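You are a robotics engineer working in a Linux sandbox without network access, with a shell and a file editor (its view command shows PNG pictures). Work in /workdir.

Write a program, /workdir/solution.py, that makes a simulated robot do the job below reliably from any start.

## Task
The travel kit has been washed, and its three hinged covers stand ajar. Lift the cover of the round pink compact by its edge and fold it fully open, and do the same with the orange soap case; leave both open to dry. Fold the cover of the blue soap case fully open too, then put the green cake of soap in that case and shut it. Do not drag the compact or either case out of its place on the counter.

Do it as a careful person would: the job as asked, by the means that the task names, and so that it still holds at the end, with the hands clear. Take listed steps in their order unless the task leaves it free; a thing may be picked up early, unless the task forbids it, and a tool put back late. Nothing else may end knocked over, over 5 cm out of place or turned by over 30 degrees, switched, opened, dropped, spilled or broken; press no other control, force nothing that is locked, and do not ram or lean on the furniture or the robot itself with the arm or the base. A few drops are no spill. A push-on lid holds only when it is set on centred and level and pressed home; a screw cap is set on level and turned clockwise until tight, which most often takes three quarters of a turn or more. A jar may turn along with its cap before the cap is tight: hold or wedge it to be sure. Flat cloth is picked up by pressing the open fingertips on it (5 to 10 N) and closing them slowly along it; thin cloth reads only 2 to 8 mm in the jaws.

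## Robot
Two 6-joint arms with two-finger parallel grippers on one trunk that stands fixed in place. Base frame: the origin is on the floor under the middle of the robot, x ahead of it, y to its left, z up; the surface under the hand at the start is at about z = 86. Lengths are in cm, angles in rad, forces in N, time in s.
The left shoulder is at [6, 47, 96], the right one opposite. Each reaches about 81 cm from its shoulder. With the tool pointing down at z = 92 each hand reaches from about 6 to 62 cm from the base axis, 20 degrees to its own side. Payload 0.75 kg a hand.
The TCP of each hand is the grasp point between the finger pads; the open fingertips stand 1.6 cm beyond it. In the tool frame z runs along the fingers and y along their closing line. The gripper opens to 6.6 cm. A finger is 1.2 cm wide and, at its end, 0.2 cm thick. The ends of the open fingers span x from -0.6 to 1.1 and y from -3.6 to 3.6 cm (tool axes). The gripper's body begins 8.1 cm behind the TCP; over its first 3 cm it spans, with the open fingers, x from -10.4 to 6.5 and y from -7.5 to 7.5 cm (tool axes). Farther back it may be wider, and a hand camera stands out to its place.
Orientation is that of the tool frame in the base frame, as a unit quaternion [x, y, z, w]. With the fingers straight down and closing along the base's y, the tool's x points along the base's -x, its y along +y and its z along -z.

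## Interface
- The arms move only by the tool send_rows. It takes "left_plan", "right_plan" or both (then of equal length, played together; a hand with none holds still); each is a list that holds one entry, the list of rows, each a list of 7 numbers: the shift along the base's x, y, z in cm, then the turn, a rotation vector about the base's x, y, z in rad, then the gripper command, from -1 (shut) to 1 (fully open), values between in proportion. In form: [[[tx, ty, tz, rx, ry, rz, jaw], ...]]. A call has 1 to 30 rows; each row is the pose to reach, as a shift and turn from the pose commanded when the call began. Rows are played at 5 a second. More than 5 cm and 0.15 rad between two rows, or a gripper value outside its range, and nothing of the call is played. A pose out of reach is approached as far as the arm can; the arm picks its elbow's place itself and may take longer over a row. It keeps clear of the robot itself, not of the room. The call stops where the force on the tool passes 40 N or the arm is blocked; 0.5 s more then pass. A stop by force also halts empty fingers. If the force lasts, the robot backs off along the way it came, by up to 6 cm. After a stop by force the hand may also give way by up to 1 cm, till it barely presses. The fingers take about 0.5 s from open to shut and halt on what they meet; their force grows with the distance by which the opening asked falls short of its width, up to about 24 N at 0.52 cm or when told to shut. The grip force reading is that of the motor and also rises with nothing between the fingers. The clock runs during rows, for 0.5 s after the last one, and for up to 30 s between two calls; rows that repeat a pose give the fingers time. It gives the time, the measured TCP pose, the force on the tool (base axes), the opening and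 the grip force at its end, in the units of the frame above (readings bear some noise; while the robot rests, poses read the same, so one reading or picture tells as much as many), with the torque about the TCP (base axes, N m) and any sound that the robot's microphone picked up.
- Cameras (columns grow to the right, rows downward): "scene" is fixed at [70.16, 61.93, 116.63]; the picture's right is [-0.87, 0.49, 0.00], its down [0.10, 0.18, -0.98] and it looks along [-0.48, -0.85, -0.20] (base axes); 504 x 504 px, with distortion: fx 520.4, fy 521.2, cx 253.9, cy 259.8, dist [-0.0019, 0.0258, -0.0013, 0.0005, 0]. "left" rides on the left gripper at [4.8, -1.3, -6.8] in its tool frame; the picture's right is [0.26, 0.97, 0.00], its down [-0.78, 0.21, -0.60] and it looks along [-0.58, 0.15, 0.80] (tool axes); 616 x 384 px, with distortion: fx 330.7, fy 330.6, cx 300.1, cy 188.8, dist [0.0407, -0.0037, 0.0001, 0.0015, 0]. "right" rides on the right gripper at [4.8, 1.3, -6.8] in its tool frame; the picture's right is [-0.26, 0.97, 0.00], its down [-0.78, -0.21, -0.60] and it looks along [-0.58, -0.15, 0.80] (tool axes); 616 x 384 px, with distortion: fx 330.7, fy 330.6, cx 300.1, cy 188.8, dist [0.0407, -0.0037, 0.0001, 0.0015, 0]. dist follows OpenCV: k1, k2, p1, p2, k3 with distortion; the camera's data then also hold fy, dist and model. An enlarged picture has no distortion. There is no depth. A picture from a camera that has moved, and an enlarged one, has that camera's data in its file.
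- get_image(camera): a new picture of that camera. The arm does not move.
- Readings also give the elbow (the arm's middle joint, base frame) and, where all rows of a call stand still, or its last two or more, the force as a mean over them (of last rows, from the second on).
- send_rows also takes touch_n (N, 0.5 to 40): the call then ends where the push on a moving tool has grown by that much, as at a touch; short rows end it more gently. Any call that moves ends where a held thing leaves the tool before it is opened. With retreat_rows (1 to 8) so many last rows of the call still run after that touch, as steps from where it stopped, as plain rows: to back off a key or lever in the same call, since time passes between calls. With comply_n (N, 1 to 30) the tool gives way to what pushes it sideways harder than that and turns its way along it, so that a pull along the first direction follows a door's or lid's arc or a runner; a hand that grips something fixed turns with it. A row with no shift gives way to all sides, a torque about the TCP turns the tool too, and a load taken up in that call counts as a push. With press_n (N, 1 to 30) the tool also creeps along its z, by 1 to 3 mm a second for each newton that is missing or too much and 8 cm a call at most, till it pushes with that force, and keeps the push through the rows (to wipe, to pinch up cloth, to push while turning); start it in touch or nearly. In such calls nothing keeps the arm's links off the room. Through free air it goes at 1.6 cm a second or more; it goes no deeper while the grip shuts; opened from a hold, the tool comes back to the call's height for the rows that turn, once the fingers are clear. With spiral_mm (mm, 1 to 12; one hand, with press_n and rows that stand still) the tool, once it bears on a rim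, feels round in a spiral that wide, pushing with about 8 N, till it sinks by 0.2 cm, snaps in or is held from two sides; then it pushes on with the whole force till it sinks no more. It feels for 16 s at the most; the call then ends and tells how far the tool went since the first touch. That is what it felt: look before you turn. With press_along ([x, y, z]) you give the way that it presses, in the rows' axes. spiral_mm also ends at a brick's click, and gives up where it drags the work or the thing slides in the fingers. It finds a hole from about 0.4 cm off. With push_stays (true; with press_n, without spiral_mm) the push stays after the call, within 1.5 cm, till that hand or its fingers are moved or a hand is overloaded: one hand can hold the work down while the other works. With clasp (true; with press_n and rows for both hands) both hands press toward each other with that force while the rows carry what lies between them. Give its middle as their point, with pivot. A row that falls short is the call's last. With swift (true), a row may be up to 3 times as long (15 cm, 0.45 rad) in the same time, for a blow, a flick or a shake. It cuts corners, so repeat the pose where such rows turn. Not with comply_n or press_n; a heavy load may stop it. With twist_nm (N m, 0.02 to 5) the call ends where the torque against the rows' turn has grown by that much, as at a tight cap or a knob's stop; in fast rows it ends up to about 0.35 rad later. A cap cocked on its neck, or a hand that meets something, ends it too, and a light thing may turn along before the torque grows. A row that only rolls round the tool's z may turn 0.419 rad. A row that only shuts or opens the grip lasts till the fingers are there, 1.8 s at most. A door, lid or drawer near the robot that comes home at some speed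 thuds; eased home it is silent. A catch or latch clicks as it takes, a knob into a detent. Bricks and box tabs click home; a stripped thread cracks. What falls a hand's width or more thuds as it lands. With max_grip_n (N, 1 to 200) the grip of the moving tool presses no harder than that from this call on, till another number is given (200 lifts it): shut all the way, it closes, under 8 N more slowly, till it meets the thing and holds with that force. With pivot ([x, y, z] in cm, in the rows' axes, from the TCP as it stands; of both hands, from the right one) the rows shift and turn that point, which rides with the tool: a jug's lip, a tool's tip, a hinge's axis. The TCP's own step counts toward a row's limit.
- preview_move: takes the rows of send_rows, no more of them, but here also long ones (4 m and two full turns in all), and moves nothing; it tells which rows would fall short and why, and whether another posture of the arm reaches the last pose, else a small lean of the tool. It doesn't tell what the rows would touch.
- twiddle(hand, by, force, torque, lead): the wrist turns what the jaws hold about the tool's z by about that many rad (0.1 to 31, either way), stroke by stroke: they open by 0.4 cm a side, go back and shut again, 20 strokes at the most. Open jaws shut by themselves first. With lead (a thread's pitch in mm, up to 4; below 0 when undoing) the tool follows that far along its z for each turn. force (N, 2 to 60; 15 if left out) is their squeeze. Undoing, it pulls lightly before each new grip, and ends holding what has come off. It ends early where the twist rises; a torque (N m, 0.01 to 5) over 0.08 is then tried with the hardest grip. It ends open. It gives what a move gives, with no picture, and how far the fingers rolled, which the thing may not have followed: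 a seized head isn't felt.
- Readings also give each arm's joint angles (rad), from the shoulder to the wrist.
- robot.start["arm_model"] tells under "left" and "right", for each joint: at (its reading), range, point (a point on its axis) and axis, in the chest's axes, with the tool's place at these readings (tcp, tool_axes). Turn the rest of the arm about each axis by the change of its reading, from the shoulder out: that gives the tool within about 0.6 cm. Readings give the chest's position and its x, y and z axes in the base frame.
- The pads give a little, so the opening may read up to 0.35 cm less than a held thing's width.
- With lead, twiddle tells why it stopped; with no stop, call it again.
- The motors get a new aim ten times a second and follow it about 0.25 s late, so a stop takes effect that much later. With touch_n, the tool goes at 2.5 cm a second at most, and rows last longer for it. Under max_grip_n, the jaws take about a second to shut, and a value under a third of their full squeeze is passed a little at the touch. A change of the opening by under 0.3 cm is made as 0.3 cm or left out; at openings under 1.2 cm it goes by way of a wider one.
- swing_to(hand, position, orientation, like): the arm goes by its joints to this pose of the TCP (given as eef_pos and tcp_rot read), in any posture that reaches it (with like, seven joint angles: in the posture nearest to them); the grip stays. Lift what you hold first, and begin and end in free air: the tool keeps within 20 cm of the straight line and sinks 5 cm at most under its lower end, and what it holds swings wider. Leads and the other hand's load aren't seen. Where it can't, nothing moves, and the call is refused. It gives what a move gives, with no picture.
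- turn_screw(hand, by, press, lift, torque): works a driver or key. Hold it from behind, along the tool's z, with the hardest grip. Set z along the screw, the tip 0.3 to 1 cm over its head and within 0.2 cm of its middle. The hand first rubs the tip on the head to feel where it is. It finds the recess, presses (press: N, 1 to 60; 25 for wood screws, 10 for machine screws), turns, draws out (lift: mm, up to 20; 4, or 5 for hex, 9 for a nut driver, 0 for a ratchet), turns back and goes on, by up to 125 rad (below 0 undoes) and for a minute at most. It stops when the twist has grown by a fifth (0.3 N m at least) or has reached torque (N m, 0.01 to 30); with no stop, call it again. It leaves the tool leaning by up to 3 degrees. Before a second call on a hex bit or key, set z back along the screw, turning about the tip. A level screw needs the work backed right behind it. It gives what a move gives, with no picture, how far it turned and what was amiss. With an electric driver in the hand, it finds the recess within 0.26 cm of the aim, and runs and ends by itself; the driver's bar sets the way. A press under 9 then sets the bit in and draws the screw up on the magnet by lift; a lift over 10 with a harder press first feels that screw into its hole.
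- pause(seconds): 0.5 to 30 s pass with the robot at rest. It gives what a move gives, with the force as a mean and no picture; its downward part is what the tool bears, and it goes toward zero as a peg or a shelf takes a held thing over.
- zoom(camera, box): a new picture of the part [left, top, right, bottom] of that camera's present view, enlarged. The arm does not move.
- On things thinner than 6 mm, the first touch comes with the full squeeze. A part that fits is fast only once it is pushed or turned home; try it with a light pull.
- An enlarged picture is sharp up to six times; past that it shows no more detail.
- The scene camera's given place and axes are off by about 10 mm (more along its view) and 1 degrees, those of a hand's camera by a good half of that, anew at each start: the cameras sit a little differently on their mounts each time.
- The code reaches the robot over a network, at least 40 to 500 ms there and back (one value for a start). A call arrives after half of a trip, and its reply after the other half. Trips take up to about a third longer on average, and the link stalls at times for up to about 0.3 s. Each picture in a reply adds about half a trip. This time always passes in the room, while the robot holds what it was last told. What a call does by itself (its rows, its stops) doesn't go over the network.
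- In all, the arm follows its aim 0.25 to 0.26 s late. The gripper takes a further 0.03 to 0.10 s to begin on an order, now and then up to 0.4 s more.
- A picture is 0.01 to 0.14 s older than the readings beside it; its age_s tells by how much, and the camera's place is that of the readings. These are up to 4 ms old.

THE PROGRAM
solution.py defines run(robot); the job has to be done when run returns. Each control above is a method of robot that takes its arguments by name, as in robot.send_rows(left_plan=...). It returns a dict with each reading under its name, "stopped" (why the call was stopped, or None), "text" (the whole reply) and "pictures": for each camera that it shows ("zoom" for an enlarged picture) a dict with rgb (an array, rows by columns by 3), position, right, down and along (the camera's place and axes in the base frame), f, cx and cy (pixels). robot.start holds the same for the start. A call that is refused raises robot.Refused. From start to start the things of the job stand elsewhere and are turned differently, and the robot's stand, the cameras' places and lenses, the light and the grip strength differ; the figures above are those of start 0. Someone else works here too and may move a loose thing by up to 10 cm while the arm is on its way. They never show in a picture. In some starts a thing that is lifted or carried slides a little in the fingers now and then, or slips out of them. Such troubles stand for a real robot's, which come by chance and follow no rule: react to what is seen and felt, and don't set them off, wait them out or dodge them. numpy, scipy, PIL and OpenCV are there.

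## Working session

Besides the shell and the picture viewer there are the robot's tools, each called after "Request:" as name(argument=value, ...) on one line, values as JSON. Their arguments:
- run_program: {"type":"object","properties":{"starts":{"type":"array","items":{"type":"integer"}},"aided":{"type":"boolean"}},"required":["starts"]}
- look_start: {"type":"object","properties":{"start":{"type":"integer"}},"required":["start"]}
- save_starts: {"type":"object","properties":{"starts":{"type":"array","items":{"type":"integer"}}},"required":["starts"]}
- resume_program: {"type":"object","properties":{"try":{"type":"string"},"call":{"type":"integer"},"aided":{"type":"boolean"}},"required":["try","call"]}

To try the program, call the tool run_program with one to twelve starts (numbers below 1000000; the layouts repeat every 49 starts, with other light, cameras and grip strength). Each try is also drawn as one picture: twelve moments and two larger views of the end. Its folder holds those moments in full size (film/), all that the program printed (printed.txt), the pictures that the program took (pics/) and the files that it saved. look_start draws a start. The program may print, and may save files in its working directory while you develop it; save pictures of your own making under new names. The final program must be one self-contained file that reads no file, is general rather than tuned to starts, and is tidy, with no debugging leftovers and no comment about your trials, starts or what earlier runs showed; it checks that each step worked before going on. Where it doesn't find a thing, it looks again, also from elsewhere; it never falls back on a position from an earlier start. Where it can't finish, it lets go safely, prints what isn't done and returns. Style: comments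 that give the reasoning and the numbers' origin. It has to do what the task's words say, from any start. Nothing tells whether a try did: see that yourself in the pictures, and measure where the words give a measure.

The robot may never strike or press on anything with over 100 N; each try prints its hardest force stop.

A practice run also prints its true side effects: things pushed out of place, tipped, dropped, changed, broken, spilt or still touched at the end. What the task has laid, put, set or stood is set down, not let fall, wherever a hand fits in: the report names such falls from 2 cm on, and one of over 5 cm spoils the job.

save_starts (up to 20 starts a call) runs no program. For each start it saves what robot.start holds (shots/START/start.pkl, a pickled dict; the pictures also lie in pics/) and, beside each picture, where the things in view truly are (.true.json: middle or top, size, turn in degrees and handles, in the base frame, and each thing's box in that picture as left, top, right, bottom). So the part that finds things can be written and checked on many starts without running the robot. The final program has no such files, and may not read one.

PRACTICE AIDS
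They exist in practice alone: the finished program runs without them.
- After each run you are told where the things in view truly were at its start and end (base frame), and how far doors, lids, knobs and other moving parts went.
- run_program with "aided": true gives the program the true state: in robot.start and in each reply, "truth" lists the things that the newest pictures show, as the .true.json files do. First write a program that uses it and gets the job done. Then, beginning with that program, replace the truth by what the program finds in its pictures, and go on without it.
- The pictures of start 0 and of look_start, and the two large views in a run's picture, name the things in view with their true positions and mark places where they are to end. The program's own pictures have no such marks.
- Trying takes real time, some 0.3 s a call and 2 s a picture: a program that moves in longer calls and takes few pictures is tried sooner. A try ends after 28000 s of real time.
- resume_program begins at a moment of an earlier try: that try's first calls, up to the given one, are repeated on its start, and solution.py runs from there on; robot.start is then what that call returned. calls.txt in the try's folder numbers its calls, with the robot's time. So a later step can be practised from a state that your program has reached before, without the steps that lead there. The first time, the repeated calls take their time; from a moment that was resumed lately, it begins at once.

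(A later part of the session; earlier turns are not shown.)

Request:
run_program(starts=[168,175,176,179,189,190,194,195,164,158], aided=true)

```text
start 168: the program ran to its end; ended at 430 s after 215 calls; force stops 0; side effects: none; picture: runs/046_start168/film.png
truly, at the start (base frame, cm): compact lid middle [47.6, -15.0, 90.0], turned to 50.0 degrees (shut 0.0, open 125.0); soap case lid middle [51.1, 9.6, 91.5], turned to 29.8 degrees (shut 0.0, open 130.0); soap case lid middle [36.8, 18.0, 91.5], turned to 29.8 degrees (shut 0.0, open 130.0); cake of soap middle [32.9, -6.3, 87.3], turned 93.0 degrees; soap case middle [51.6, 10.0, 87.6], turned 129.0 degrees; soap case middle [36.1, 18.0, 87.6], turned -90.0 degrees; folded glasses middle [53.0, -62.0, 88.1], turned -85.0 degrees; silver bangle middle [54.0, -78.0, 86.6], turned 0.0 degrees; press stud middle [56.6, 26.5, 86.7], turned -96.0 degrees; press stud middle [56.5, 29.2, 86.7], turned -100.0 degrees; press stud middle [59.1, 26.6, 86.7], turned -91.0 degrees; press stud middle [56.8, 31.8, 86.7], turned -88.0 degrees; stud tray middle [58.9, 28.0, 86.7], turned -90.0 degrees; press stud middle [59.1, 29.4, 86.7], turned -100.0 degrees; measuring jug middle [55.9, -40.0, 93.2], turned -60.0 degrees; press stud middle [59.2, 31.9, 86.7], turned -99.0 degrees
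truly, at the end (base frame, cm): compact lid middle [51.9, -14.8, 89.8], turned to 125.0 degrees (shut 0.0, open 125.0); soap case lid middle [51.8, 10.3, 89.8], turned to -0.0 degrees (shut 0.0, open 130.0); soap case lid middle [41.9, 18.0, 91.6], turned to 130.0 degrees (shut 0.0, open 130.0); cake of soap middle [51.8, 10.2, 87.7], turned 131.0 degrees; soap case middle [51.7, 10.3, 87.6], turned 132.0 degrees; measuring jug middle [55.9, -40.0, 93.2], turned -60.0 degrees; folded glasses middle [53.0, -62.0, 88.1], turned -85.0 degrees; soap case middle [35.9, 18.0, 87.6], turned -90.0 degrees; press stud middle [56.5, 29.2, 86.7], turned -100.0 degrees
truly, parts that move: compact lid turns from 0 (shut) to 125 (open) degrees: 50 at the start, 49.9 to 125 on the way, 125 at the end; soap case lid turns from 0 (shut) to 130 (open) degrees: 29.8 at the start, 29.8 to 29.8 on the way, 29.8 at the end; soap case lid turns from 0 (shut) to 130 (open) degrees: 29.8 at the start, 29.8 to 130 on the way, 130 at the end; cleaner start button slides from 0 (shut) to 3 (open) mm: -0 at the start, -0 to -0 on the way, -0 at the end; platform top drawer slides from 0 (shut) to 346 (open) mm: 0 at the start, 0 to 0 on the way, 0 at the end; platform third drawer slides from 0 (shut) to 346 (open) mm: 0 at the start, 0 to 0 on the way, 0 at the end; soap case lid turns from 0 (shut) to 130 (open) degrees: 29.8 at the start, 29.8 to 29.8 on the way, 29.8 at the end; soap case lid turns from 0 (shut) to 130 (open) degrees: 50.1 at the start, 50.1 to 50.1 on the way, 50.1 at the end

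start 175: the program ran to its end; ended at 512 s after 209 calls; force stops 0; side effects: none; picture: runs/046_start175/film.png
truly, at the start (base frame, cm): compact lid middle [51.5, -15.1, 90.0], turned to 50.0 degrees (shut 0.0, open 125.0); soap case lid middle [53.3, 2.6, 91.5], turned to 29.8 degrees (shut 0.0, open 130.0); soap case lid middle [40.7, 17.9, 91.5], turned to 29.8 degrees (shut 0.0, open 130.0); cake of soap middle [40.7, 1.0, 87.3], turned -115.0 degrees; soap case middle [54.0, 2.6, 87.6], turned 93.0 degrees; soap case middle [40.0, 17.9, 87.6], turned -90.0 degrees; folded glasses middle [56.9, -62.1, 88.1], turned -85.0 degrees; silver bangle middle [57.9, -78.1, 86.6], turned 0.0 degrees; press stud middle [56.6, 16.5, 86.7], turned -96.0 degrees; press stud middle [56.5, 19.2, 86.7], turned -100.0 degrees; press stud middle [56.8, 21.8, 86.7], turned -88.0 degrees; press stud middle [59.1, 16.6, 86.7], turned -91.0 degrees; stud tray middle [58.9, 18.0, 86.7], turned -90.0 degrees; press stud middle [59.1, 19.4, 86.7], turned -100.0 degrees; measuring jug middle [59.9, -40.2, 93.2], turned -60.0 degrees; press stud middle [59.2, 21.9, 86.7], turned -99.0 degrees
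truly, at the end (base frame, cm): compact lid middle [55.8, -14.8, 89.8], turned to 125.0 degrees (shut 0.0, open 125.0); soap case lid middle [53.7, 2.3, 89.8], turned to -0.0 degrees (shut 0.0, open 130.0); soap case lid middle [45.8, 18.0, 91.6], turned to 130.0 degrees (shut 0.0, open 130.0); cake of soap middle [53.6, 2.3, 87.7], turned -89.0 degrees; soap case middle [53.7, 2.3, 87.6], turned 83.0 degrees; measuring jug middle [59.9, -40.2, 93.2], turned -60.0 degrees; folded glasses middle [56.9, -62.1, 88.1], turned -85.0 degrees; soap case middle [39.8, 18.0, 87.6], turned -90.0 degrees; tailor chalk middle [54.9, 30.9, 86.3], turned 20.0 degrees
truly, parts that move: compact lid turns from 0 (shut) to 125 (open) degrees: 50 at the start, 49.9 to 125 on the way, 125 at the end; soap case lid turns from 0 (shut) to 130 (open) degrees: 29.8 at the start, 29.8 to 29.8 on the way, 29.8 at the end; soap case lid turns from 0 (shut) to 130 (open) degrees: 29.8 at the start, 29.8 to 29.8 on the way, 29.8 at the end; platform top drawer slides from 0 (shut) to 346 (open) mm: 0 at the start, 0 to 0 on the way, 0 at the end; peg jaw turns from 0 (shut) to 22 (open) degrees: -0 at the start, -0 to -0 on the way, -0 at the end; press lever turns from 0 (shut) to 38 (open) degrees: -0 at the start, -0 to -0 on the way, -0 at the end; platform third drawer slides from 0 (shut) to 346 (open) mm: 0 at the start, 0 to 0 on the way, 0 at the end; soap case lid turns from 0 (shut) to 130 (open) degrees: 29.8 at the start, 29.8 to 29.8 on the way, 29.8 at the end

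start 176: the program ran to its end; ended at 782 s after 349 calls; force stops 0; side effects: none; picture: runs/046_start176/film.png
truly, at the start (base frame, cm): compact lid middle [50.5, -20.0, 90.0], turned to 50.0 degrees (shut 0.0, open 125.0); soap case lid middle [50.9, 5.3, 91.5], turned to 29.8 degrees (shut 0.0, open 130.0); soap case lid middle [39.7, 13.0, 91.5], turned to 29.8 degrees (shut 0.0, open 130.0); cake of soap middle [36.8, -11.1, 87.3], turned -128.0 degrees; soap case middle [50.6, 4.6, 87.6], turned -21.0 degrees; soap case middle [39.0, 13.0, 87.6], turned -90.0 degrees; folded glasses middle [55.9, -67.0, 88.1], turned -85.0 degrees; silver bangle middle [56.9, -83.0, 86.6], turned 0.0 degrees; press stud middle [51.6, 21.5, 86.7], turned -96.0 degrees; press stud middle [51.5, 24.2, 86.7], turned -100.0 degrees; press stud middle [54.1, 21.6, 86.7], turned -91.0 degrees; press stud middle [51.8, 26.8, 86.7], turned -88.0 degrees; stud tray middle [53.9, 23.0, 86.7], turned -90.0 degrees; press stud middle [54.1, 24.4, 86.7], turned -100.0 degrees; press stud middle [54.2, 26.9, 86.7], turned -99.0 degrees; measuring jug middle [58.8, -45.0, 93.2], turned -60.0 degrees
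truly, at the end (base frame, cm): compact lid middle [54.7, -19.4, 89.8], turned to 125.0 degrees (shut 0.0, open 125.0); soap case lid middle [53.6, 11.4, 91.6], turned to 130.0 degrees (shut 0.0, open 130.0); soap case lid middle [42.9, 13.4, 92.7], turned to 94.6 degrees (shut 0.0, open 130.0); cake of soap middle [47.5, 1.3, 88.3], turned 156.0 degrees; soap case middle [51.3, 5.8, 87.6], turned -22.0 degrees; thread spool middle [50.9, 44.0, 88.6], turned 0.0 degrees; thimble middle [48.9, 50.0, 87.1], turned 0.0 degrees; measuring jug middle [58.8, -45.0, 93.2], turned -60.0 degrees; leather tab middle [51.9, 60.0, 86.2], turned -86.0 degrees; thread spool middle [58.9, 45.0, 88.6], turned 0.0 degrees; press stud middle [51.8, 26.8, 86.7], turned -88.0 degrees; folded glasses middle [55.9, -67.0, 88.1], turned -85.0 degrees; press stud middle [51.5, 24.2, 86.7], turned -100.0 degrees; powder compact middle [49.0, -19.9, 86.5], turned -86.0 degrees; press stud middle [54.1, 24.4, 86.7], turned -100.0 degrees; leather tab middle [58.9, 61.0, 86.2], turned -86.0 degrees
truly, parts that move: compact lid turns from 0 (shut) to 125 (open) degrees: 50 at the start, 49.9 to 125 on the way, 125 at the end; soap case lid turns from 0 (shut) to 130 (open) degrees: 29.8 at the start, 29.8 to 29.8 on the way, 29.8 at the end; soap case lid turns from 0 (shut) to 130 (open) degrees: 29.8 at the start, 29.8 to 29.8 on the way, 29.8 at the end; cleaner start button slides from 0 (shut) to 3 (open) mm: -0 at the start, -0 to -0 on the way, -0 at the end; press lever turns from 0 (shut) to 38 (open) degrees: -0 at the start, -0 to -0 on the way, -0 at the end; platform top drawer slides from 0 (shut) to 346 (open) mm: 0 at the start, 0 to 0 on the way, 0 at the end; peg jaw turns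 from 0 (shut) to 22 (open) degrees: -0 at the start, -0 to -0 on the way, -0 at the end; press ram slides from 0 (shut) to 38 (open) mm: 0 at the start, 0 to 0 on the way, 0 at the end
Stopped: the soap is nowhere to be seen. Not done: putting the soap in, shutting the blue case, checking the open covers.

start 179: the program ran to its end; ended at 396 s after 189 calls; force stops 0; side effects: none; picture: runs/046_start179/film.png
truly, at the start (base frame, cm): compact lid middle [46.5, -9.6, 90.0], turned to 50.0 degrees (shut 0.0, open 125.0); soap case lid middle [37.5, 12.1, 91.5], turned to 29.8 degrees (shut 0.0, open 130.0); soap case lid middle [35.7, 23.4, 91.5], turned to 29.8 degrees (shut 0.0, open 130.0); cake of soap middle [31.7, -7.5, 87.3], turned -50.0 degrees; soap case middle [37.6, 12.8, 87.6], turned 174.0 degrees; soap case middle [35.0, 23.4, 87.6], turned -90.0 degrees; folded glasses middle [51.9, -56.6, 88.1], turned -85.0 degrees; silver bangle middle [52.9, -72.6, 86.6], turned 0.0 degrees; press stud middle [51.6, 21.5, 86.7], turned -96.0 degrees; press stud middle [51.5, 24.2, 86.7], turned -100.0 degrees; press stud middle [51.8, 26.8, 86.7], turned -88.0 degrees; press stud middle [54.1, 21.6, 86.7], turned -91.0 degrees; stud tray middle [53.9, 23.0, 86.7], turned -90.0 degrees; press stud middle [54.1, 24.4, 86.7], turned -100.0 degrees; press stud middle [54.2, 26.9, 86.7], turned -99.0 degrees; tailor chalk middle [49.9, 35.9, 86.3], turned 20.0 degrees
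truly, at the end (base frame, cm): compact lid middle [50.7, -9.2, 89.8], turned to 125.0 degrees (shut 0.0, open 125.0); soap case lid middle [37.4, 12.3, 89.8], turned to -0.0 degrees (shut 0.0, open 130.0); soap case lid middle [40.8, 23.6, 91.6], turned to 130.0 degrees (shut 0.0, open 130.0); cake of soap middle [37.4, 12.4, 87.7], turned -11.0 degrees; soap case middle [37.4, 12.3, 87.6], turned 169.0 degrees; folded glasses middle [51.9, -56.6, 88.1], turned -85.0 degrees; measuring jug middle [54.9, -34.6, 93.2], turned -60.0 degrees; soap case middle [34.8, 23.6, 87.6], turned -90.0 degrees; press stud middle [51.8, 26.8, 86.7], turned -88.0 degrees; press stud middle [51.5, 24.2, 86.7], turned -100.0 degrees; press stud middle [54.2, 26.9, 86.7], turned -99.0 degrees; press stud middle [54.1, 24.4, 86.7], turned -100.0 degrees; press stud middle [51.6, 21.5, 86.7], turned -96.0 degrees
truly, parts that move: compact lid turns from 0 (shut) to 125 (open) degrees: 50 at the start, 49.9 to 125 on the way, 125 at the end; soap case lid turns from 0 (shut) to 130 (open) degrees: 29.8 at the start, 29.8 to 29.8 on the way, 29.8 at the end; soap case lid turns from 0 (shut) to 130 (open) degrees: 29.8 at the start, 29.8 to 53.1 on the way, 53.1 at the end; cleaner start button slides from 0 (shut) to 3 (open) mm: -0 at the start, -0 to -0 on the way, -0 at the end; peg jaw turns from 0 (shut) to 22 (open) degrees: -0 at the start, -0 to -0 on the way, -0 at the end; peg jaw turns from 0 (shut) to 22 (open) degrees: -0 at the start, -0 to -0 on the way, -0 at the end; press lever turns from 0 (shut) to 38 (open) degrees: -0 at the start, -0 to -0 on the way, -0 at the end; soap case lid turns from 0 (shut) to 130 (open) degrees: 29.8 at the start, 29.8 to 29.8 on the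 way, 29.8 at the end

start 189: the program ran to its end; ended at 410 s after 196 calls; force stops 0; side effects: none; picture: runs/046_start189/film.png
truly, at the start (base frame, cm): compact lid middle [46.5, -23.4, 90.0], turned to 50.0 degrees (shut 0.0, open 125.0); soap case lid middle [53.0, -3.7, 91.5], turned to 29.8 degrees (shut 0.0, open 130.0); soap case lid middle [35.7, 9.6, 91.5], turned to 29.8 degrees (shut 0.0, open 130.0); cake of soap middle [37.2, -4.8, 87.3], turned -139.0 degrees; soap case middle [53.1, -3.0, 87.6], turned 175.0 degrees; powder compact middle [45.0, -23.4, 86.5], turned -90.0 degrees; soap case middle [35.0, 9.6, 87.6], turned -90.0 degrees; press stud middle [51.6, 11.5, 86.7], turned -96.0 degrees; press stud middle [51.5, 14.2, 86.7], turned -100.0 degrees; press stud middle [51.8, 16.8, 86.7], turned -88.0 degrees; measuring jug middle [54.9, -48.5, 93.2], turned -60.0 degrees; press stud middle [54.1, 11.6, 86.7], turned -91.0 degrees; stud tray middle [53.9, 13.0, 86.7], turned -90.0 degrees; press stud middle [54.1, 14.4, 86.7], turned -100.0 degrees; press stud middle [54.2, 16.9, 86.7], turned -99.0 degrees; dosing cup middle [64.9, -32.4, 89.0], turned 0.0 degrees
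truly, at the end (base frame, cm): compact lid middle [50.7, -23.1, 89.8], turned to 125.0 degrees (shut 0.0, open 125.0); soap case lid middle [52.9, -3.2, 89.8], turned to -0.0 degrees (shut 0.0, open 130.0); soap case lid middle [40.9, 9.5, 91.6], turned to 130.0 degrees (shut 0.0, open 130.0); cake of soap middle [52.5, -3.6, 87.7], turned 175.0 degrees; soap case middle [52.9, -3.3, 87.6], turned 178.0 degrees; measuring jug middle [54.9, -48.5, 93.2], turned -60.0 degrees; thread spool middle [50.9, 34.0, 88.6], turned 0.0 degrees; powder compact middle [44.9, -23.3, 86.5], turned -87.0 degrees; tailor chalk middle [49.9, 25.9, 86.3], turned 20.0 degrees; folded glasses middle [51.9, -70.4, 88.1], turned -85.0 degrees
truly, parts that move: compact lid turns from 0 (shut) to 125 (open) degrees: 50 at the start, 49.9 to 125 on the way, 125 at the end; soap case lid turns from 0 (shut) to 130 (open) degrees: 29.8 at the start, 29.8 to 29.8 on the way, 29.8 at the end; soap case lid turns from 0 (shut) to 130 (open) degrees: 29.8 at the start, 29.8 to 29.8 on the way, 29.8 at the end; platform top drawer slides from 0 (shut) to 346 (open) mm: 0 at the start, 0 to 0 on the way, 0 at the end; peg jaw turns from 0 (shut) to 22 (open) degrees: -0 at the start, -0 to -0 on the way, -0 at the end; peg jaw turns from 0 (shut) to 22 (open) degrees: -0 at the start, -0 to -0 on the way, -0 at the end; peg jaw turns from 0 (shut) to 22 (open) degrees: -0 at the start, -0 to -0 on the way, -0 at the end; soap case lid turns from 0 (shut) to 130 (open) degrees: 51.4 at the start, 51.4 to 62 on the way, 62 at the end

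start 190: the program ran to its end; ended at 342 s after 160 calls; force stops 0; side effects: soap case was pushed out of place; picture: runs/046_start190/film.png
truly, at the start (base frame, cm): compact lid middle [46.5, -9.2, 90.0], turned to 50.0 degrees (shut 0.0, open 125.0); soap case lid middle [52.3, 12.7, 91.5], turned to 29.8 degrees (shut 0.0, open 130.0); soap case lid middle [35.7, 23.8, 91.5], turned to 29.8 degrees (shut 0.0, open 130.0); cake of soap middle [34.9, 7.7, 87.3], turned -89.0 degrees; soap case middle [52.9, 12.4, 87.6], turned 65.0 degrees; soap case middle [35.0, 23.8, 87.6], turned -90.0 degrees; folded glasses middle [51.9, -56.2, 88.1], turned -85.0 degrees; silver bangle middle [52.9, -72.2, 86.6], turned 0.0 degrees; press stud middle [51.6, 26.5, 86.7], turned -96.0 degrees; press stud middle [51.5, 29.2, 86.7], turned -100.0 degrees; press stud middle [51.8, 31.8, 86.7], turned -88.0 degrees; press stud middle [54.1, 26.6, 86.7], turned -91.0 degrees; press stud middle [54.1, 29.4, 86.7], turned -100.0 degrees; stud tray middle [53.9, 28.0, 86.7], turned -90.0 degrees; press stud middle [54.2, 31.9, 86.7], turned -99.0 degrees; tailor chalk middle [49.9, 40.9, 86.3], turned 20.0 degrees
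truly, at the end (base frame, cm): compact lid middle [50.7, -8.9, 89.8], turned to 125.0 degrees (shut 0.0, open 125.0); soap case lid middle [47.8, 20.5, 91.1], turned to 121.4 degrees (shut 0.0, open 130.0); soap case lid middle [40.8, 24.0, 91.6], turned to 130.0 degrees (shut 0.0, open 130.0); cake of soap middle [34.9, 7.7, 87.3], turned -89.0 degrees; soap case middle [47.7, 13.9, 88.4], turned -2.0 degrees; thread spool middle [50.9, 49.0, 88.6], turned 0.0 degrees; thimble middle [48.9, 55.0, 87.1], turned 0.0 degrees; soap case middle [34.8, 24.1, 87.6], turned -91.0 degrees; tailor chalk middle [49.9, 40.9, 86.3], turned 20.0 degrees; folded glasses middle [51.9, -56.2, 88.1], turned -85.0 degrees; measuring jug middle [54.9, -34.3, 93.2], turned -60.0 degrees; press stud middle [51.8, 31.8, 86.7], turned -88.0 degrees; press stud middle [51.5, 29.2, 86.7], turned -100.0 degrees; thread spool middle [58.9, 50.0, 88.6], turned 0.0 degrees; press stud middle [54.2, 31.9, 86.7], turned -99.0 degrees; leather tab middle [51.9, 65.0, 86.2], turned -86.0 degrees
truly, parts that move: compact lid turns from 0 (shut) to 125 (open) degrees: 50 at the start, 49.9 to 125 on the way, 125 at the end; soap case lid turns from 0 (shut) to 130 (open) degrees: 29.8 at the start, 29.8 to 29.8 on the way, 29.8 at the end; soap case lid turns from 0 (shut) to 130 (open) degrees: 29.8 at the start, 29.8 to 56.9 on the way, 56.9 at the end; cleaner start button slides from 0 (shut) to 3 (open) mm: -0 at the start, -0 to -0 on the way, -0 at the end; press lever turns from 0 (shut) to 38 (open) degrees: -0 at the start, -0 to -0 on the way, -0 at the end; platform top drawer slides from 0 (shut) to 346 (open) mm: 0 at the start, 0 to 0 on the way, 0 at the end; peg jaw turns from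 0 (shut) to 22 (open) degrees: -0 at the start, -0 to -0 on the way, -0 at the end; peg jaw turns from 0 (shut) to 22 (open) degrees: -0 at the start, -0 to -0 on the way, -0 at the end
Stopped: the blue case is nowhere to be seen. Not done: opening the blue case, putting the soap in, shutting the blue case, checking the open covers.

start 194: the program ran to its end; ended at 461 s after 203 calls; force stops 0; side effects: none; picture: runs/046_start194/film.png
truly, at the start (base frame, cm): compact lid middle [51.5, -13.4, 90.0], turned to 50.0 degrees (shut 0.0, open 125.0); soap case lid middle [53.9, 6.7, 91.5], turned to 29.8 degrees (shut 0.0, open 130.0); soap case lid middle [40.7, 19.6, 91.5], turned to 29.8 degrees (shut 0.0, open 130.0); cake of soap middle [40.7, -11.1, 87.3], turned 129.0 degrees; soap case middle [54.0, 7.4, 87.6], turned 170.0 degrees; soap case middle [40.0, 19.6, 87.6], turned -90.0 degrees; folded glasses middle [56.9, -60.4, 88.1], turned -85.0 degrees; silver bangle middle [57.9, -76.4, 86.6], turned 0.0 degrees; press stud middle [56.6, 21.5, 86.7], turned -96.0 degrees; press stud middle [56.5, 24.2, 86.7], turned -100.0 degrees; press stud middle [56.8, 26.8, 86.7], turned -88.0 degrees; press stud middle [59.1, 21.6, 86.7], turned -91.0 degrees; stud tray middle [58.9, 23.0, 86.7], turned -90.0 degrees; press stud middle [59.1, 24.4, 86.7], turned -100.0 degrees; press stud middle [59.2, 26.9, 86.7], turned -99.0 degrees; tailor chalk middle [54.9, 35.9, 86.3], turned 20.0 degrees
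truly, at the end (base frame, cm): compact lid middle [55.6, -13.1, 89.8], turned to 124.9 degrees (shut 0.0, open 125.0); soap case lid middle [55.0, 6.9, 89.8], turned to 0.0 degrees (shut 0.0, open 130.0); soap case lid middle [45.8, 19.6, 91.6], turned to 130.0 degrees (shut 0.0, open 130.0); cake of soap middle [54.8, 7.0, 87.7], turned 173.0 degrees; soap case middle [55.0, 6.9, 87.6], turned 172.0 degrees; measuring jug middle [59.9, -38.5, 93.2], turned -60.0 degrees; soap case middle [39.8, 19.6, 87.6], turned -90.0 degrees; folded glasses middle [56.9, -60.4, 88.1], turned -85.0 degrees
truly, parts that move: compact lid turns from 0 (shut) to 125 (open) degrees: 50 at the start, 49.9 to 125 on the way, 124.9 at the end; soap case lid turns from 0 (shut) to 130 (open) degrees: 29.8 at the start, 29.8 to 29.8 on the way, 29.8 at the end; soap case lid turns from 0 (shut) to 130 (open) degrees: 29.8 at the start, 29.8 to 130 on the way, 130 at the end; platform top drawer slides from 0 (shut) to 346 (open) mm: 0 at the start, 0 to 0 on the way, 0 at the end; peg jaw turns from 0 (shut) to 22 (open) degrees: -0 at the start, -0 to -0 on the way, -0 at the end; platform third drawer slides from 0 (shut) to 346 (open) mm: 0 at the start, 0 to 0 on the way, 0 at the end; press lever turns from 0 (shut) to 38 (open) degrees: -0 at the start, -0 to -0 on the way, -0 at the end; soap case lid turns from 0 (shut) to 130 (open) degrees: 29.8 at the start, 29.8 to 130 on the way, 130 at the end

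start 195: the program ran to its end; ended at 335 s after 161 calls; force stops 0; side effects: soap case tipped; compact tipped; soap case was pushed out of place; compact was pushed out of place; picture: runs/046_start195/film.png
truly, at the start (base frame, cm): compact lid middle [53.1, -10.0, 90.0], turned to 50.0 degrees (shut 0.0, open 125.0); soap case lid middle [57.5, 10.4, 91.5], turned to 29.8 degrees (shut 0.0, open 130.0); soap case lid middle [42.3, 23.0, 91.5], turned to 29.8 degrees (shut 0.0, open 130.0); cake of soap middle [40.9, -6.7, 87.3], turned -109.0 degrees; soap case middle [58.2, 10.1, 87.6], turned 69.0 degrees; soap case middle [41.6, 23.0, 87.6], turned -90.0 degrees; folded glasses middle [58.5, -57.0, 88.1], turned -85.0 degrees; silver bangle middle [59.5, -73.0, 86.6], turned 0.0 degrees; press stud middle [51.6, 31.5, 86.7], turned -96.0 degrees; press stud middle [51.5, 34.2, 86.7], turned -100.0 degrees; press stud middle [54.1, 31.6, 86.7], turned -91.0 degrees; stud tray middle [53.9, 33.0, 86.7], turned -90.0 degrees; press stud middle [51.8, 36.8, 86.7], turned -88.0 degrees; press stud middle [54.1, 34.4, 86.7], turned -100.0 degrees; cleaner start button middle [67.3, -80.0, 88.6], slid to -0.0 (shut 0.0, open 0.3); press stud middle [54.2, 36.9, 86.7], turned -99.0 degrees
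truly, at the end (base frame, cm): compact lid middle [59.3, -9.7, 86.6], turned to 125.0 degrees (shut 0.0, open 125.0); soap case lid middle [51.1, 20.9, 90.0], turned to 97.3 degrees (shut 0.0, open 130.0); soap case lid middle [45.9, 28.0, 91.6], turned to 130.0 degrees (shut 0.0, open 130.0); cake of soap middle [40.9, -6.7, 87.3], turned -109.0 degrees; soap case middle [52.5, 14.4, 89.5], turned 12.0 degrees; thread spool middle [50.9, 54.0, 88.6], turned 0.0 degrees; tailor chalk middle [49.9, 45.9, 86.3], turned 20.0 degrees; soap case middle [40.4, 25.6, 87.6], turned -66.0 degrees; press stud middle [51.5, 34.2, 86.7], turned -100.0 degrees; press stud middle [51.6, 31.5, 86.7], turned -96.0 degrees; stud tray middle [53.9, 33.0, 86.7], turned -90.0 degrees; thread spool middle [58.9, 55.0, 88.6], turned 0.0 degrees; folded glasses middle [58.5, -57.0, 88.1], turned -85.0 degrees; press stud middle [54.1, 31.6, 86.7], turned -91.0 degrees; bobbin middle [58.9, 48.0, 86.6], turned 0.0 degrees; measuring jug middle [61.5, -35.0, 93.2], turned -60.0 degrees
truly, parts that move: compact lid turns from 0 (shut) to 125 (open) degrees: 50 at the start, 49.9 to 125 on the way, 125 at the end; soap case lid turns from 0 (shut) to 130 (open) degrees: 29.8 at the start, 29.8 to 29.8 on the way, 29.8 at the end; soap case lid turns from 0 (shut) to 130 (open) degrees: 29.8 at the start, 29.8 to 130 on the way, 130 at the end; cleaner start button slides from 0 (shut) to 3 (open) mm: -0 at the start, -0 to -0 on the way, -0 at the end; platform top drawer slides from 0 (shut) to 346 (open) mm: 0 at the start, 0 to 0 on the way, 0 at the end; peg jaw turns from 0 (shut) to 22 (open) degrees: -0 at the start, -0 to -0 on the way, -0 at the end; platform third drawer slides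 from 0 (shut) to 346 (open) mm: 0 at the start, 0 to 0 on the way, 0 at the end; peg jaw turns from 0 (shut) to 22 (open) degrees: -0 at the start, -0 to -0 on the way, -0 at the end
Stopped: the blue case is nowhere to be seen. Not done: opening the blue case, putting the soap in, shutting the blue case, checking the open covers.

start 164: the program ran to its end; ended at 499 s after 242 calls; force stops 0; side effects: none; picture: runs/046_start164/film.png
truly, at the start (base frame, cm): compact lid middle [46.5, -9.0, 90.0], turned to 50.0 degrees (shut 0.0, open 125.0); soap case lid middle [40.7, 10.1, 91.5], turned to 29.8 degrees (shut 0.0, open 130.0); soap case lid middle [35.7, 24.0, 91.5], turned to 29.8 degrees (shut 0.0, open 130.0); cake of soap middle [30.3, 7.3, 87.3], turned 89.0 degrees; soap case middle [41.4, 10.0, 87.6], turned 81.0 degrees; soap case middle [35.0, 24.0, 87.6], turned -90.0 degrees; folded glasses middle [51.9, -56.0, 88.1], turned -85.0 degrees; silver bangle middle [52.9, -72.0, 86.6], turned 0.0 degrees; press stud middle [51.6, 26.5, 86.7], turned -96.0 degrees; press stud middle [51.5, 29.2, 86.7], turned -100.0 degrees; press stud middle [51.8, 31.8, 86.7], turned -88.0 degrees; press stud middle [54.1, 26.6, 86.7], turned -91.0 degrees; stud tray middle [53.9, 28.0, 86.7], turned -90.0 degrees; press stud middle [54.1, 29.4, 86.7], turned -100.0 degrees; press stud middle [54.2, 31.9, 86.7], turned -99.0 degrees; tailor chalk middle [49.9, 40.9, 86.3], turned 20.0 degrees
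truly, at the end (base frame, cm): compact lid middle [50.6, -8.7, 89.8], turned to 125.0 degrees (shut 0.0, open 125.0); soap case lid middle [41.3, 9.7, 89.8], turned to -0.0 degrees (shut 0.0, open 130.0); soap case lid middle [41.0, 24.0, 91.6], turned to 130.0 degrees (shut 0.0, open 130.0); cake of soap middle [41.1, 9.5, 87.7], turned 80.0 degrees; soap case middle [41.3, 9.7, 87.6], turned 81.0 degrees; folded glasses middle [51.9, -56.0, 88.1], turned -85.0 degrees; measuring jug middle [54.9, -34.1, 93.2], turned -60.0 degrees; soap case middle [35.0, 24.1, 87.6], turned -90.0 degrees; press stud middle [51.8, 31.8, 86.7], turned -88.0 degrees; press stud middle [51.5, 29.2, 86.7], turned -100.0 degrees; press stud middle [54.2, 31.9, 86.7], turned -99.0 degrees; press stud middle [54.1, 29.4, 86.7], turned -100.0 degrees; stud tray middle [53.9, 28.0, 86.7], turned -90.0 degrees
truly, parts that move: compact lid turns from 0 (shut) to 125 (open) degrees: 50 at the start, 49.9 to 125 on the way, 125 at the end; soap case lid turns from 0 (shut) to 130 (open) degrees: 29.8 at the start, 29.8 to 29.8 on the way, 29.8 at the end; soap case lid turns from 0 (shut) to 130 (open) degrees: 29.8 at the start, 29.8 to 61.3 on the way, 61.2 at the end; cleaner start button slides from 0 (shut) to 3 (open) mm: -0 at the start, -0 to -0 on the way, -0 at the end; dispenser lever turns from 0 (shut) to 25 (open) degrees: -0 at the start, -0 to -0 on the way, -0 at the end; platform top drawer slides from 0 (shut) to 346 (open) mm: 0 at the start, 0 to 0 on the way, 0 at the end; peg jaw turns from 0 (shut) to 22 (open) degrees: -0 at the start, -0 to -0 on the way, -0 at the end; soap case lid turns from 0 (shut) to 130 (open) degrees: 29.8 at the start, 29.8 to 29.8 on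 the way, 29.8 at the end

start 158: the program ran to its end; ended at 446 s after 217 calls; force stops 0; side effects: none; picture: runs/046_start158/film.png
truly, at the start (base frame, cm): compact lid middle [44.3, -25.0, 90.0], turned to 50.0 degrees (shut 0.0, open 125.0); soap case lid middle [44.3, 3.5, 91.5], turned to 29.8 degrees (shut 0.0, open 130.0); soap case lid middle [33.5, 8.0, 91.5], turned to 29.8 degrees (shut 0.0, open 130.0); cake of soap middle [34.2, -8.9, 87.3], turned -86.0 degrees; soap case middle [43.7, 3.2, 87.6], turned -65.0 degrees; powder compact middle [42.8, -25.0, 86.5], turned -90.0 degrees; soap case middle [32.8, 8.0, 87.6], turned -90.0 degrees; measuring jug middle [52.6, -50.0, 93.2], turned -60.0 degrees; dosing cup middle [62.7, -34.0, 89.0], turned 0.0 degrees; press stud middle [56.6, 16.5, 86.7], turned -96.0 degrees; press stud middle [56.5, 19.2, 86.7], turned -100.0 degrees; press stud middle [56.8, 21.8, 86.7], turned -88.0 degrees; press stud middle [59.1, 16.6, 86.7], turned -91.0 degrees; stud tray middle [58.9, 18.0, 86.7], turned -90.0 degrees; press stud middle [59.1, 19.4, 86.7], turned -100.0 degrees; press stud middle [59.2, 21.9, 86.7], turned -99.0 degrees
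truly, at the end (base frame, cm): compact lid middle [48.3, -24.7, 89.8], turned to 125.0 degrees (shut 0.0, open 125.0); soap case lid middle [44.2, 3.2, 89.8], turned to -0.0 degrees (shut 0.0, open 130.0); soap case lid middle [38.7, 7.9, 91.6], turned to 130.0 degrees (shut 0.0, open 130.0); cake of soap middle [44.7, 3.5, 87.7], turned -65.0 degrees; soap case middle [44.3, 3.3, 87.6], turned -66.0 degrees; measuring jug middle [52.6, -50.0, 93.2], turned -60.0 degrees; powder compact middle [42.6, -25.1, 86.5], turned -86.0 degrees
truly, parts that move: compact lid turns from 0 (shut) to 125 (open) degrees: 50 at the start, 49.9 to 125 on the way, 125 at the end; soap case lid turns from 0 (shut) to 130 (open) degrees: 29.8 at the start, 29.8 to 29.8 on the way, 29.8 at the end; soap case lid turns from 0 (shut) to 130 (open) degrees: 29.8 at the start, 29.8 to 29.8 on the way, 29.8 at the end; platform top drawer slides from 0 (shut) to 346 (open) mm: 0 at the start, 0 to 0 on the way, 0 at the end; platform third drawer slides from 0 (shut) to 346 (open) mm: 0 at the start, 0 to 0 on the way, 0 at the end; soap case lid turns from 0 (shut) to 130 (open) degrees: 29.8 at the start, 29.8 to 29.8 on the way, 29.8 at the end; soap case lid turns from 0 (shut) to 130 (open) degrees: 51 at the start, 51 to 130 on the way, 130 at the end; soap case lid turns from 0 (shut) to 130 (open) degrees: 77.5 at the start, 77.5 to 77.5 on the way, 77.5 at the end
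```

```bash
cd /workdir
python3 sm.py 046 176 190 195 | cut -c1-210; python3 sm.py 046 168 175 179 189 194 164 158 -b | grep -v "oran.*TILT[45]" | cut -c1-150
```

```text
046_start176 11 plans
   #23 comp r 0 -1 -1 56 a50>125 d0.1 y4 ez10
   #43 oran l 0 -1 1 6 a30>60 d0.1 y0 ez8
   #64 oran l 4 -1 1 6 a60>95 d0.4 y0 ez8
   #84 blue r 0 1 1 0 a30>62 d0.2 y0 ez16
   #107 blue r 5 1 -1 35 a62>130 d0.4 y0 ez17
   #128 soap r 0.06 38 -8 a130>130 d0.0 y0 soap@[-12.9, -12.9, 87.3, 170.0, 0.0]
   #150 soap l 1.10 direct a130>130 d0.0 y0 soap@[-14.3, -19.6, 87.3, 173.0, 0.0] LOST2 el1
   #181 soap r 0.01 38 -12 a130>130 d0.0 y0 soap@[-13.1, -16.7, 87.3, 171.0, 0.0]
   #204 soap l 1.71 direct a130>130 d0.0 y0 soap@[-5.9, -6.4, 87.3, 187.0, 0.0] LOST1 STOP1 <blocked stopped in row 17 (left hand): the held thing left the tool; t> <soap in case False>
   #249 soap l 1.97 direct a130>130 d0.0 y0 soap@[-6.0, -6.5, 87.3, 189.0, 0.0] LOST1 STOP1 <blocked stopped in row 4 (left hand): the held thing left the tool; th> <soap in case False>
   #290 soap l 1.81 direct a130>130 d1.3 y-1 soap@[-3.8, -4.5, 88.3, 178.0, 50.0] LOST1 STOP1 <blocked stopped in row 8 (left hand): the held thing left the tool; th> <soap in case False> <Stopped: the soap is 
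046_start190 5 plans
   #23 comp r 0 -1 -1 62 a50>125 d0.1 y4 ez11
   #43 oran l 0 -1 1 6 a30>61 d0.1 y0 ez6
   #64 oran l 4 1 1 0 a61>130 d0.3 y0 TILT4 ez6
   #84 blue r 3 1 1 78 a30>74 d0.3 y2 ez19
   #106 blue l 8 -1 -1 110 a74>121 d5.6 y-69 TILT34 ez15 <Stopped: the blue case is nowhere to be seen. Not done: opening the bl>
046_start195 5 plans
   #23 comp r 0 -1 -1 62 a50>125 d0.1 y5 ez12
   #43 oran l 0 -1 1 6 a30>61 d0.1 y0 ez7
   #63 oran l 4 1 1 0 a61>130 d0.1 y-1 ez7
   #83 blue r 3 1 1 102 a30>68 d0.1 y2 ez19
   #106 blue l 8 -1 -1 124 a68>97 d7.1 y-59 TILT45 ez18 <Stopped: the blue case is nowhere to be seen. Not done: opening the bl>
046_start158 9 plans
046_start164 10 plans
   #158 soap l 0.30 direct a130>130 d0.0 y0 soap@[-16.4, -6.5, 87.3, 37.0, 0.0] STOP1 <blocked stopped in row 10 (left hand): the held thing left the 
046_start168 9 plans
   #23 comp r 0 -1 -1 56 a50>125 d0.2 y4 TILT4 ez9
   #131 soap l 0.45 direct a130>130 d0.0 y0 soap@[-18.3, -13.0, 87.3, -63.0, 0.0] STOP1 <blocked stopped in row 5 (left hand): the held thing left the
046_start175 9 plans
   #126 soap r 1.61 38 0 a130>130 d0.0 y0 soap@[-15.0, -5.3, 87.3, -222.0, 0.0] STOP1 <blocked stopped in row 10 (right hand): the held thing left the
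   #144 soap r 1.73 direct a130>130 d0.3 y-6 TILT4 soap@[-0.1, 0.0, 87.7, -172.0, 0.0] <soap in case True>
046_start179 8 plans
046_start189 8 plans
   #118 blue l 5 -1 -1 28 a61>130 d0.1 y0 TILT4 ez18
046_start194 8 plans
   #105 blue l 8 -1 1 110 a61>130 d1.1 y3 TILT4 ez7
```

```bash
cd /workdir; ls; wc -l src/*.py
```

```text
ba.py
ba2.py
brief.sh
build.sh
calib_fing.py
calib_shape.py
clutter.py
col.py
dev.py
devrun.py
ed.py
exp.py
exp_full.py
exp_var.py
fing.pkl
fing.py
geo.py
hist.py
kin.py
lay.py
layouts.pkl
lg.py
lib0.py
meas.pkl
mont.py
pics
plot.py
reach.py
runs
search.py
search2.py
search3.py
shape.pkl
shots
sm.py
solution.py
src
src_bak_1230
start0
summ.py
t1.py
t2.py
t3.py
t4.py
t5.py
t6.py
t7.py
t78.py
t8.py
talt.py
tc.py
tcol.py
tcontact.py
tcov.py
tcov2.py
tfam.py
tfind.py
tfind2.py
tforce.py
tj.py
tk.py
tlag.py
tmoved.py
top.py
topt.py
tpath.py
tplan.py
tq.py
troom.py
troom2.py
troute.py
troutes.py
tsearch.py
tsearch2.py
tself.py
tself2.py
tself3.py
tself4.py
tshut.py
tshut2.py
tsoap.py
tsoap2.py
tstroke.py
tsunk.py
tv.py
tview.py
twhy.py
v
vis0.py
  165 src/10_base.py
  146 src/20_things.py
  258 src/30_vision.py
  207 src/40_world.py
  246 src/50_arm.py
   38 src/55_plan.py
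  103 src/60_open.py
  169 src/62_soap.py
   61 src/64_shut.py
  307 src/70_job.py
 1700 total
```

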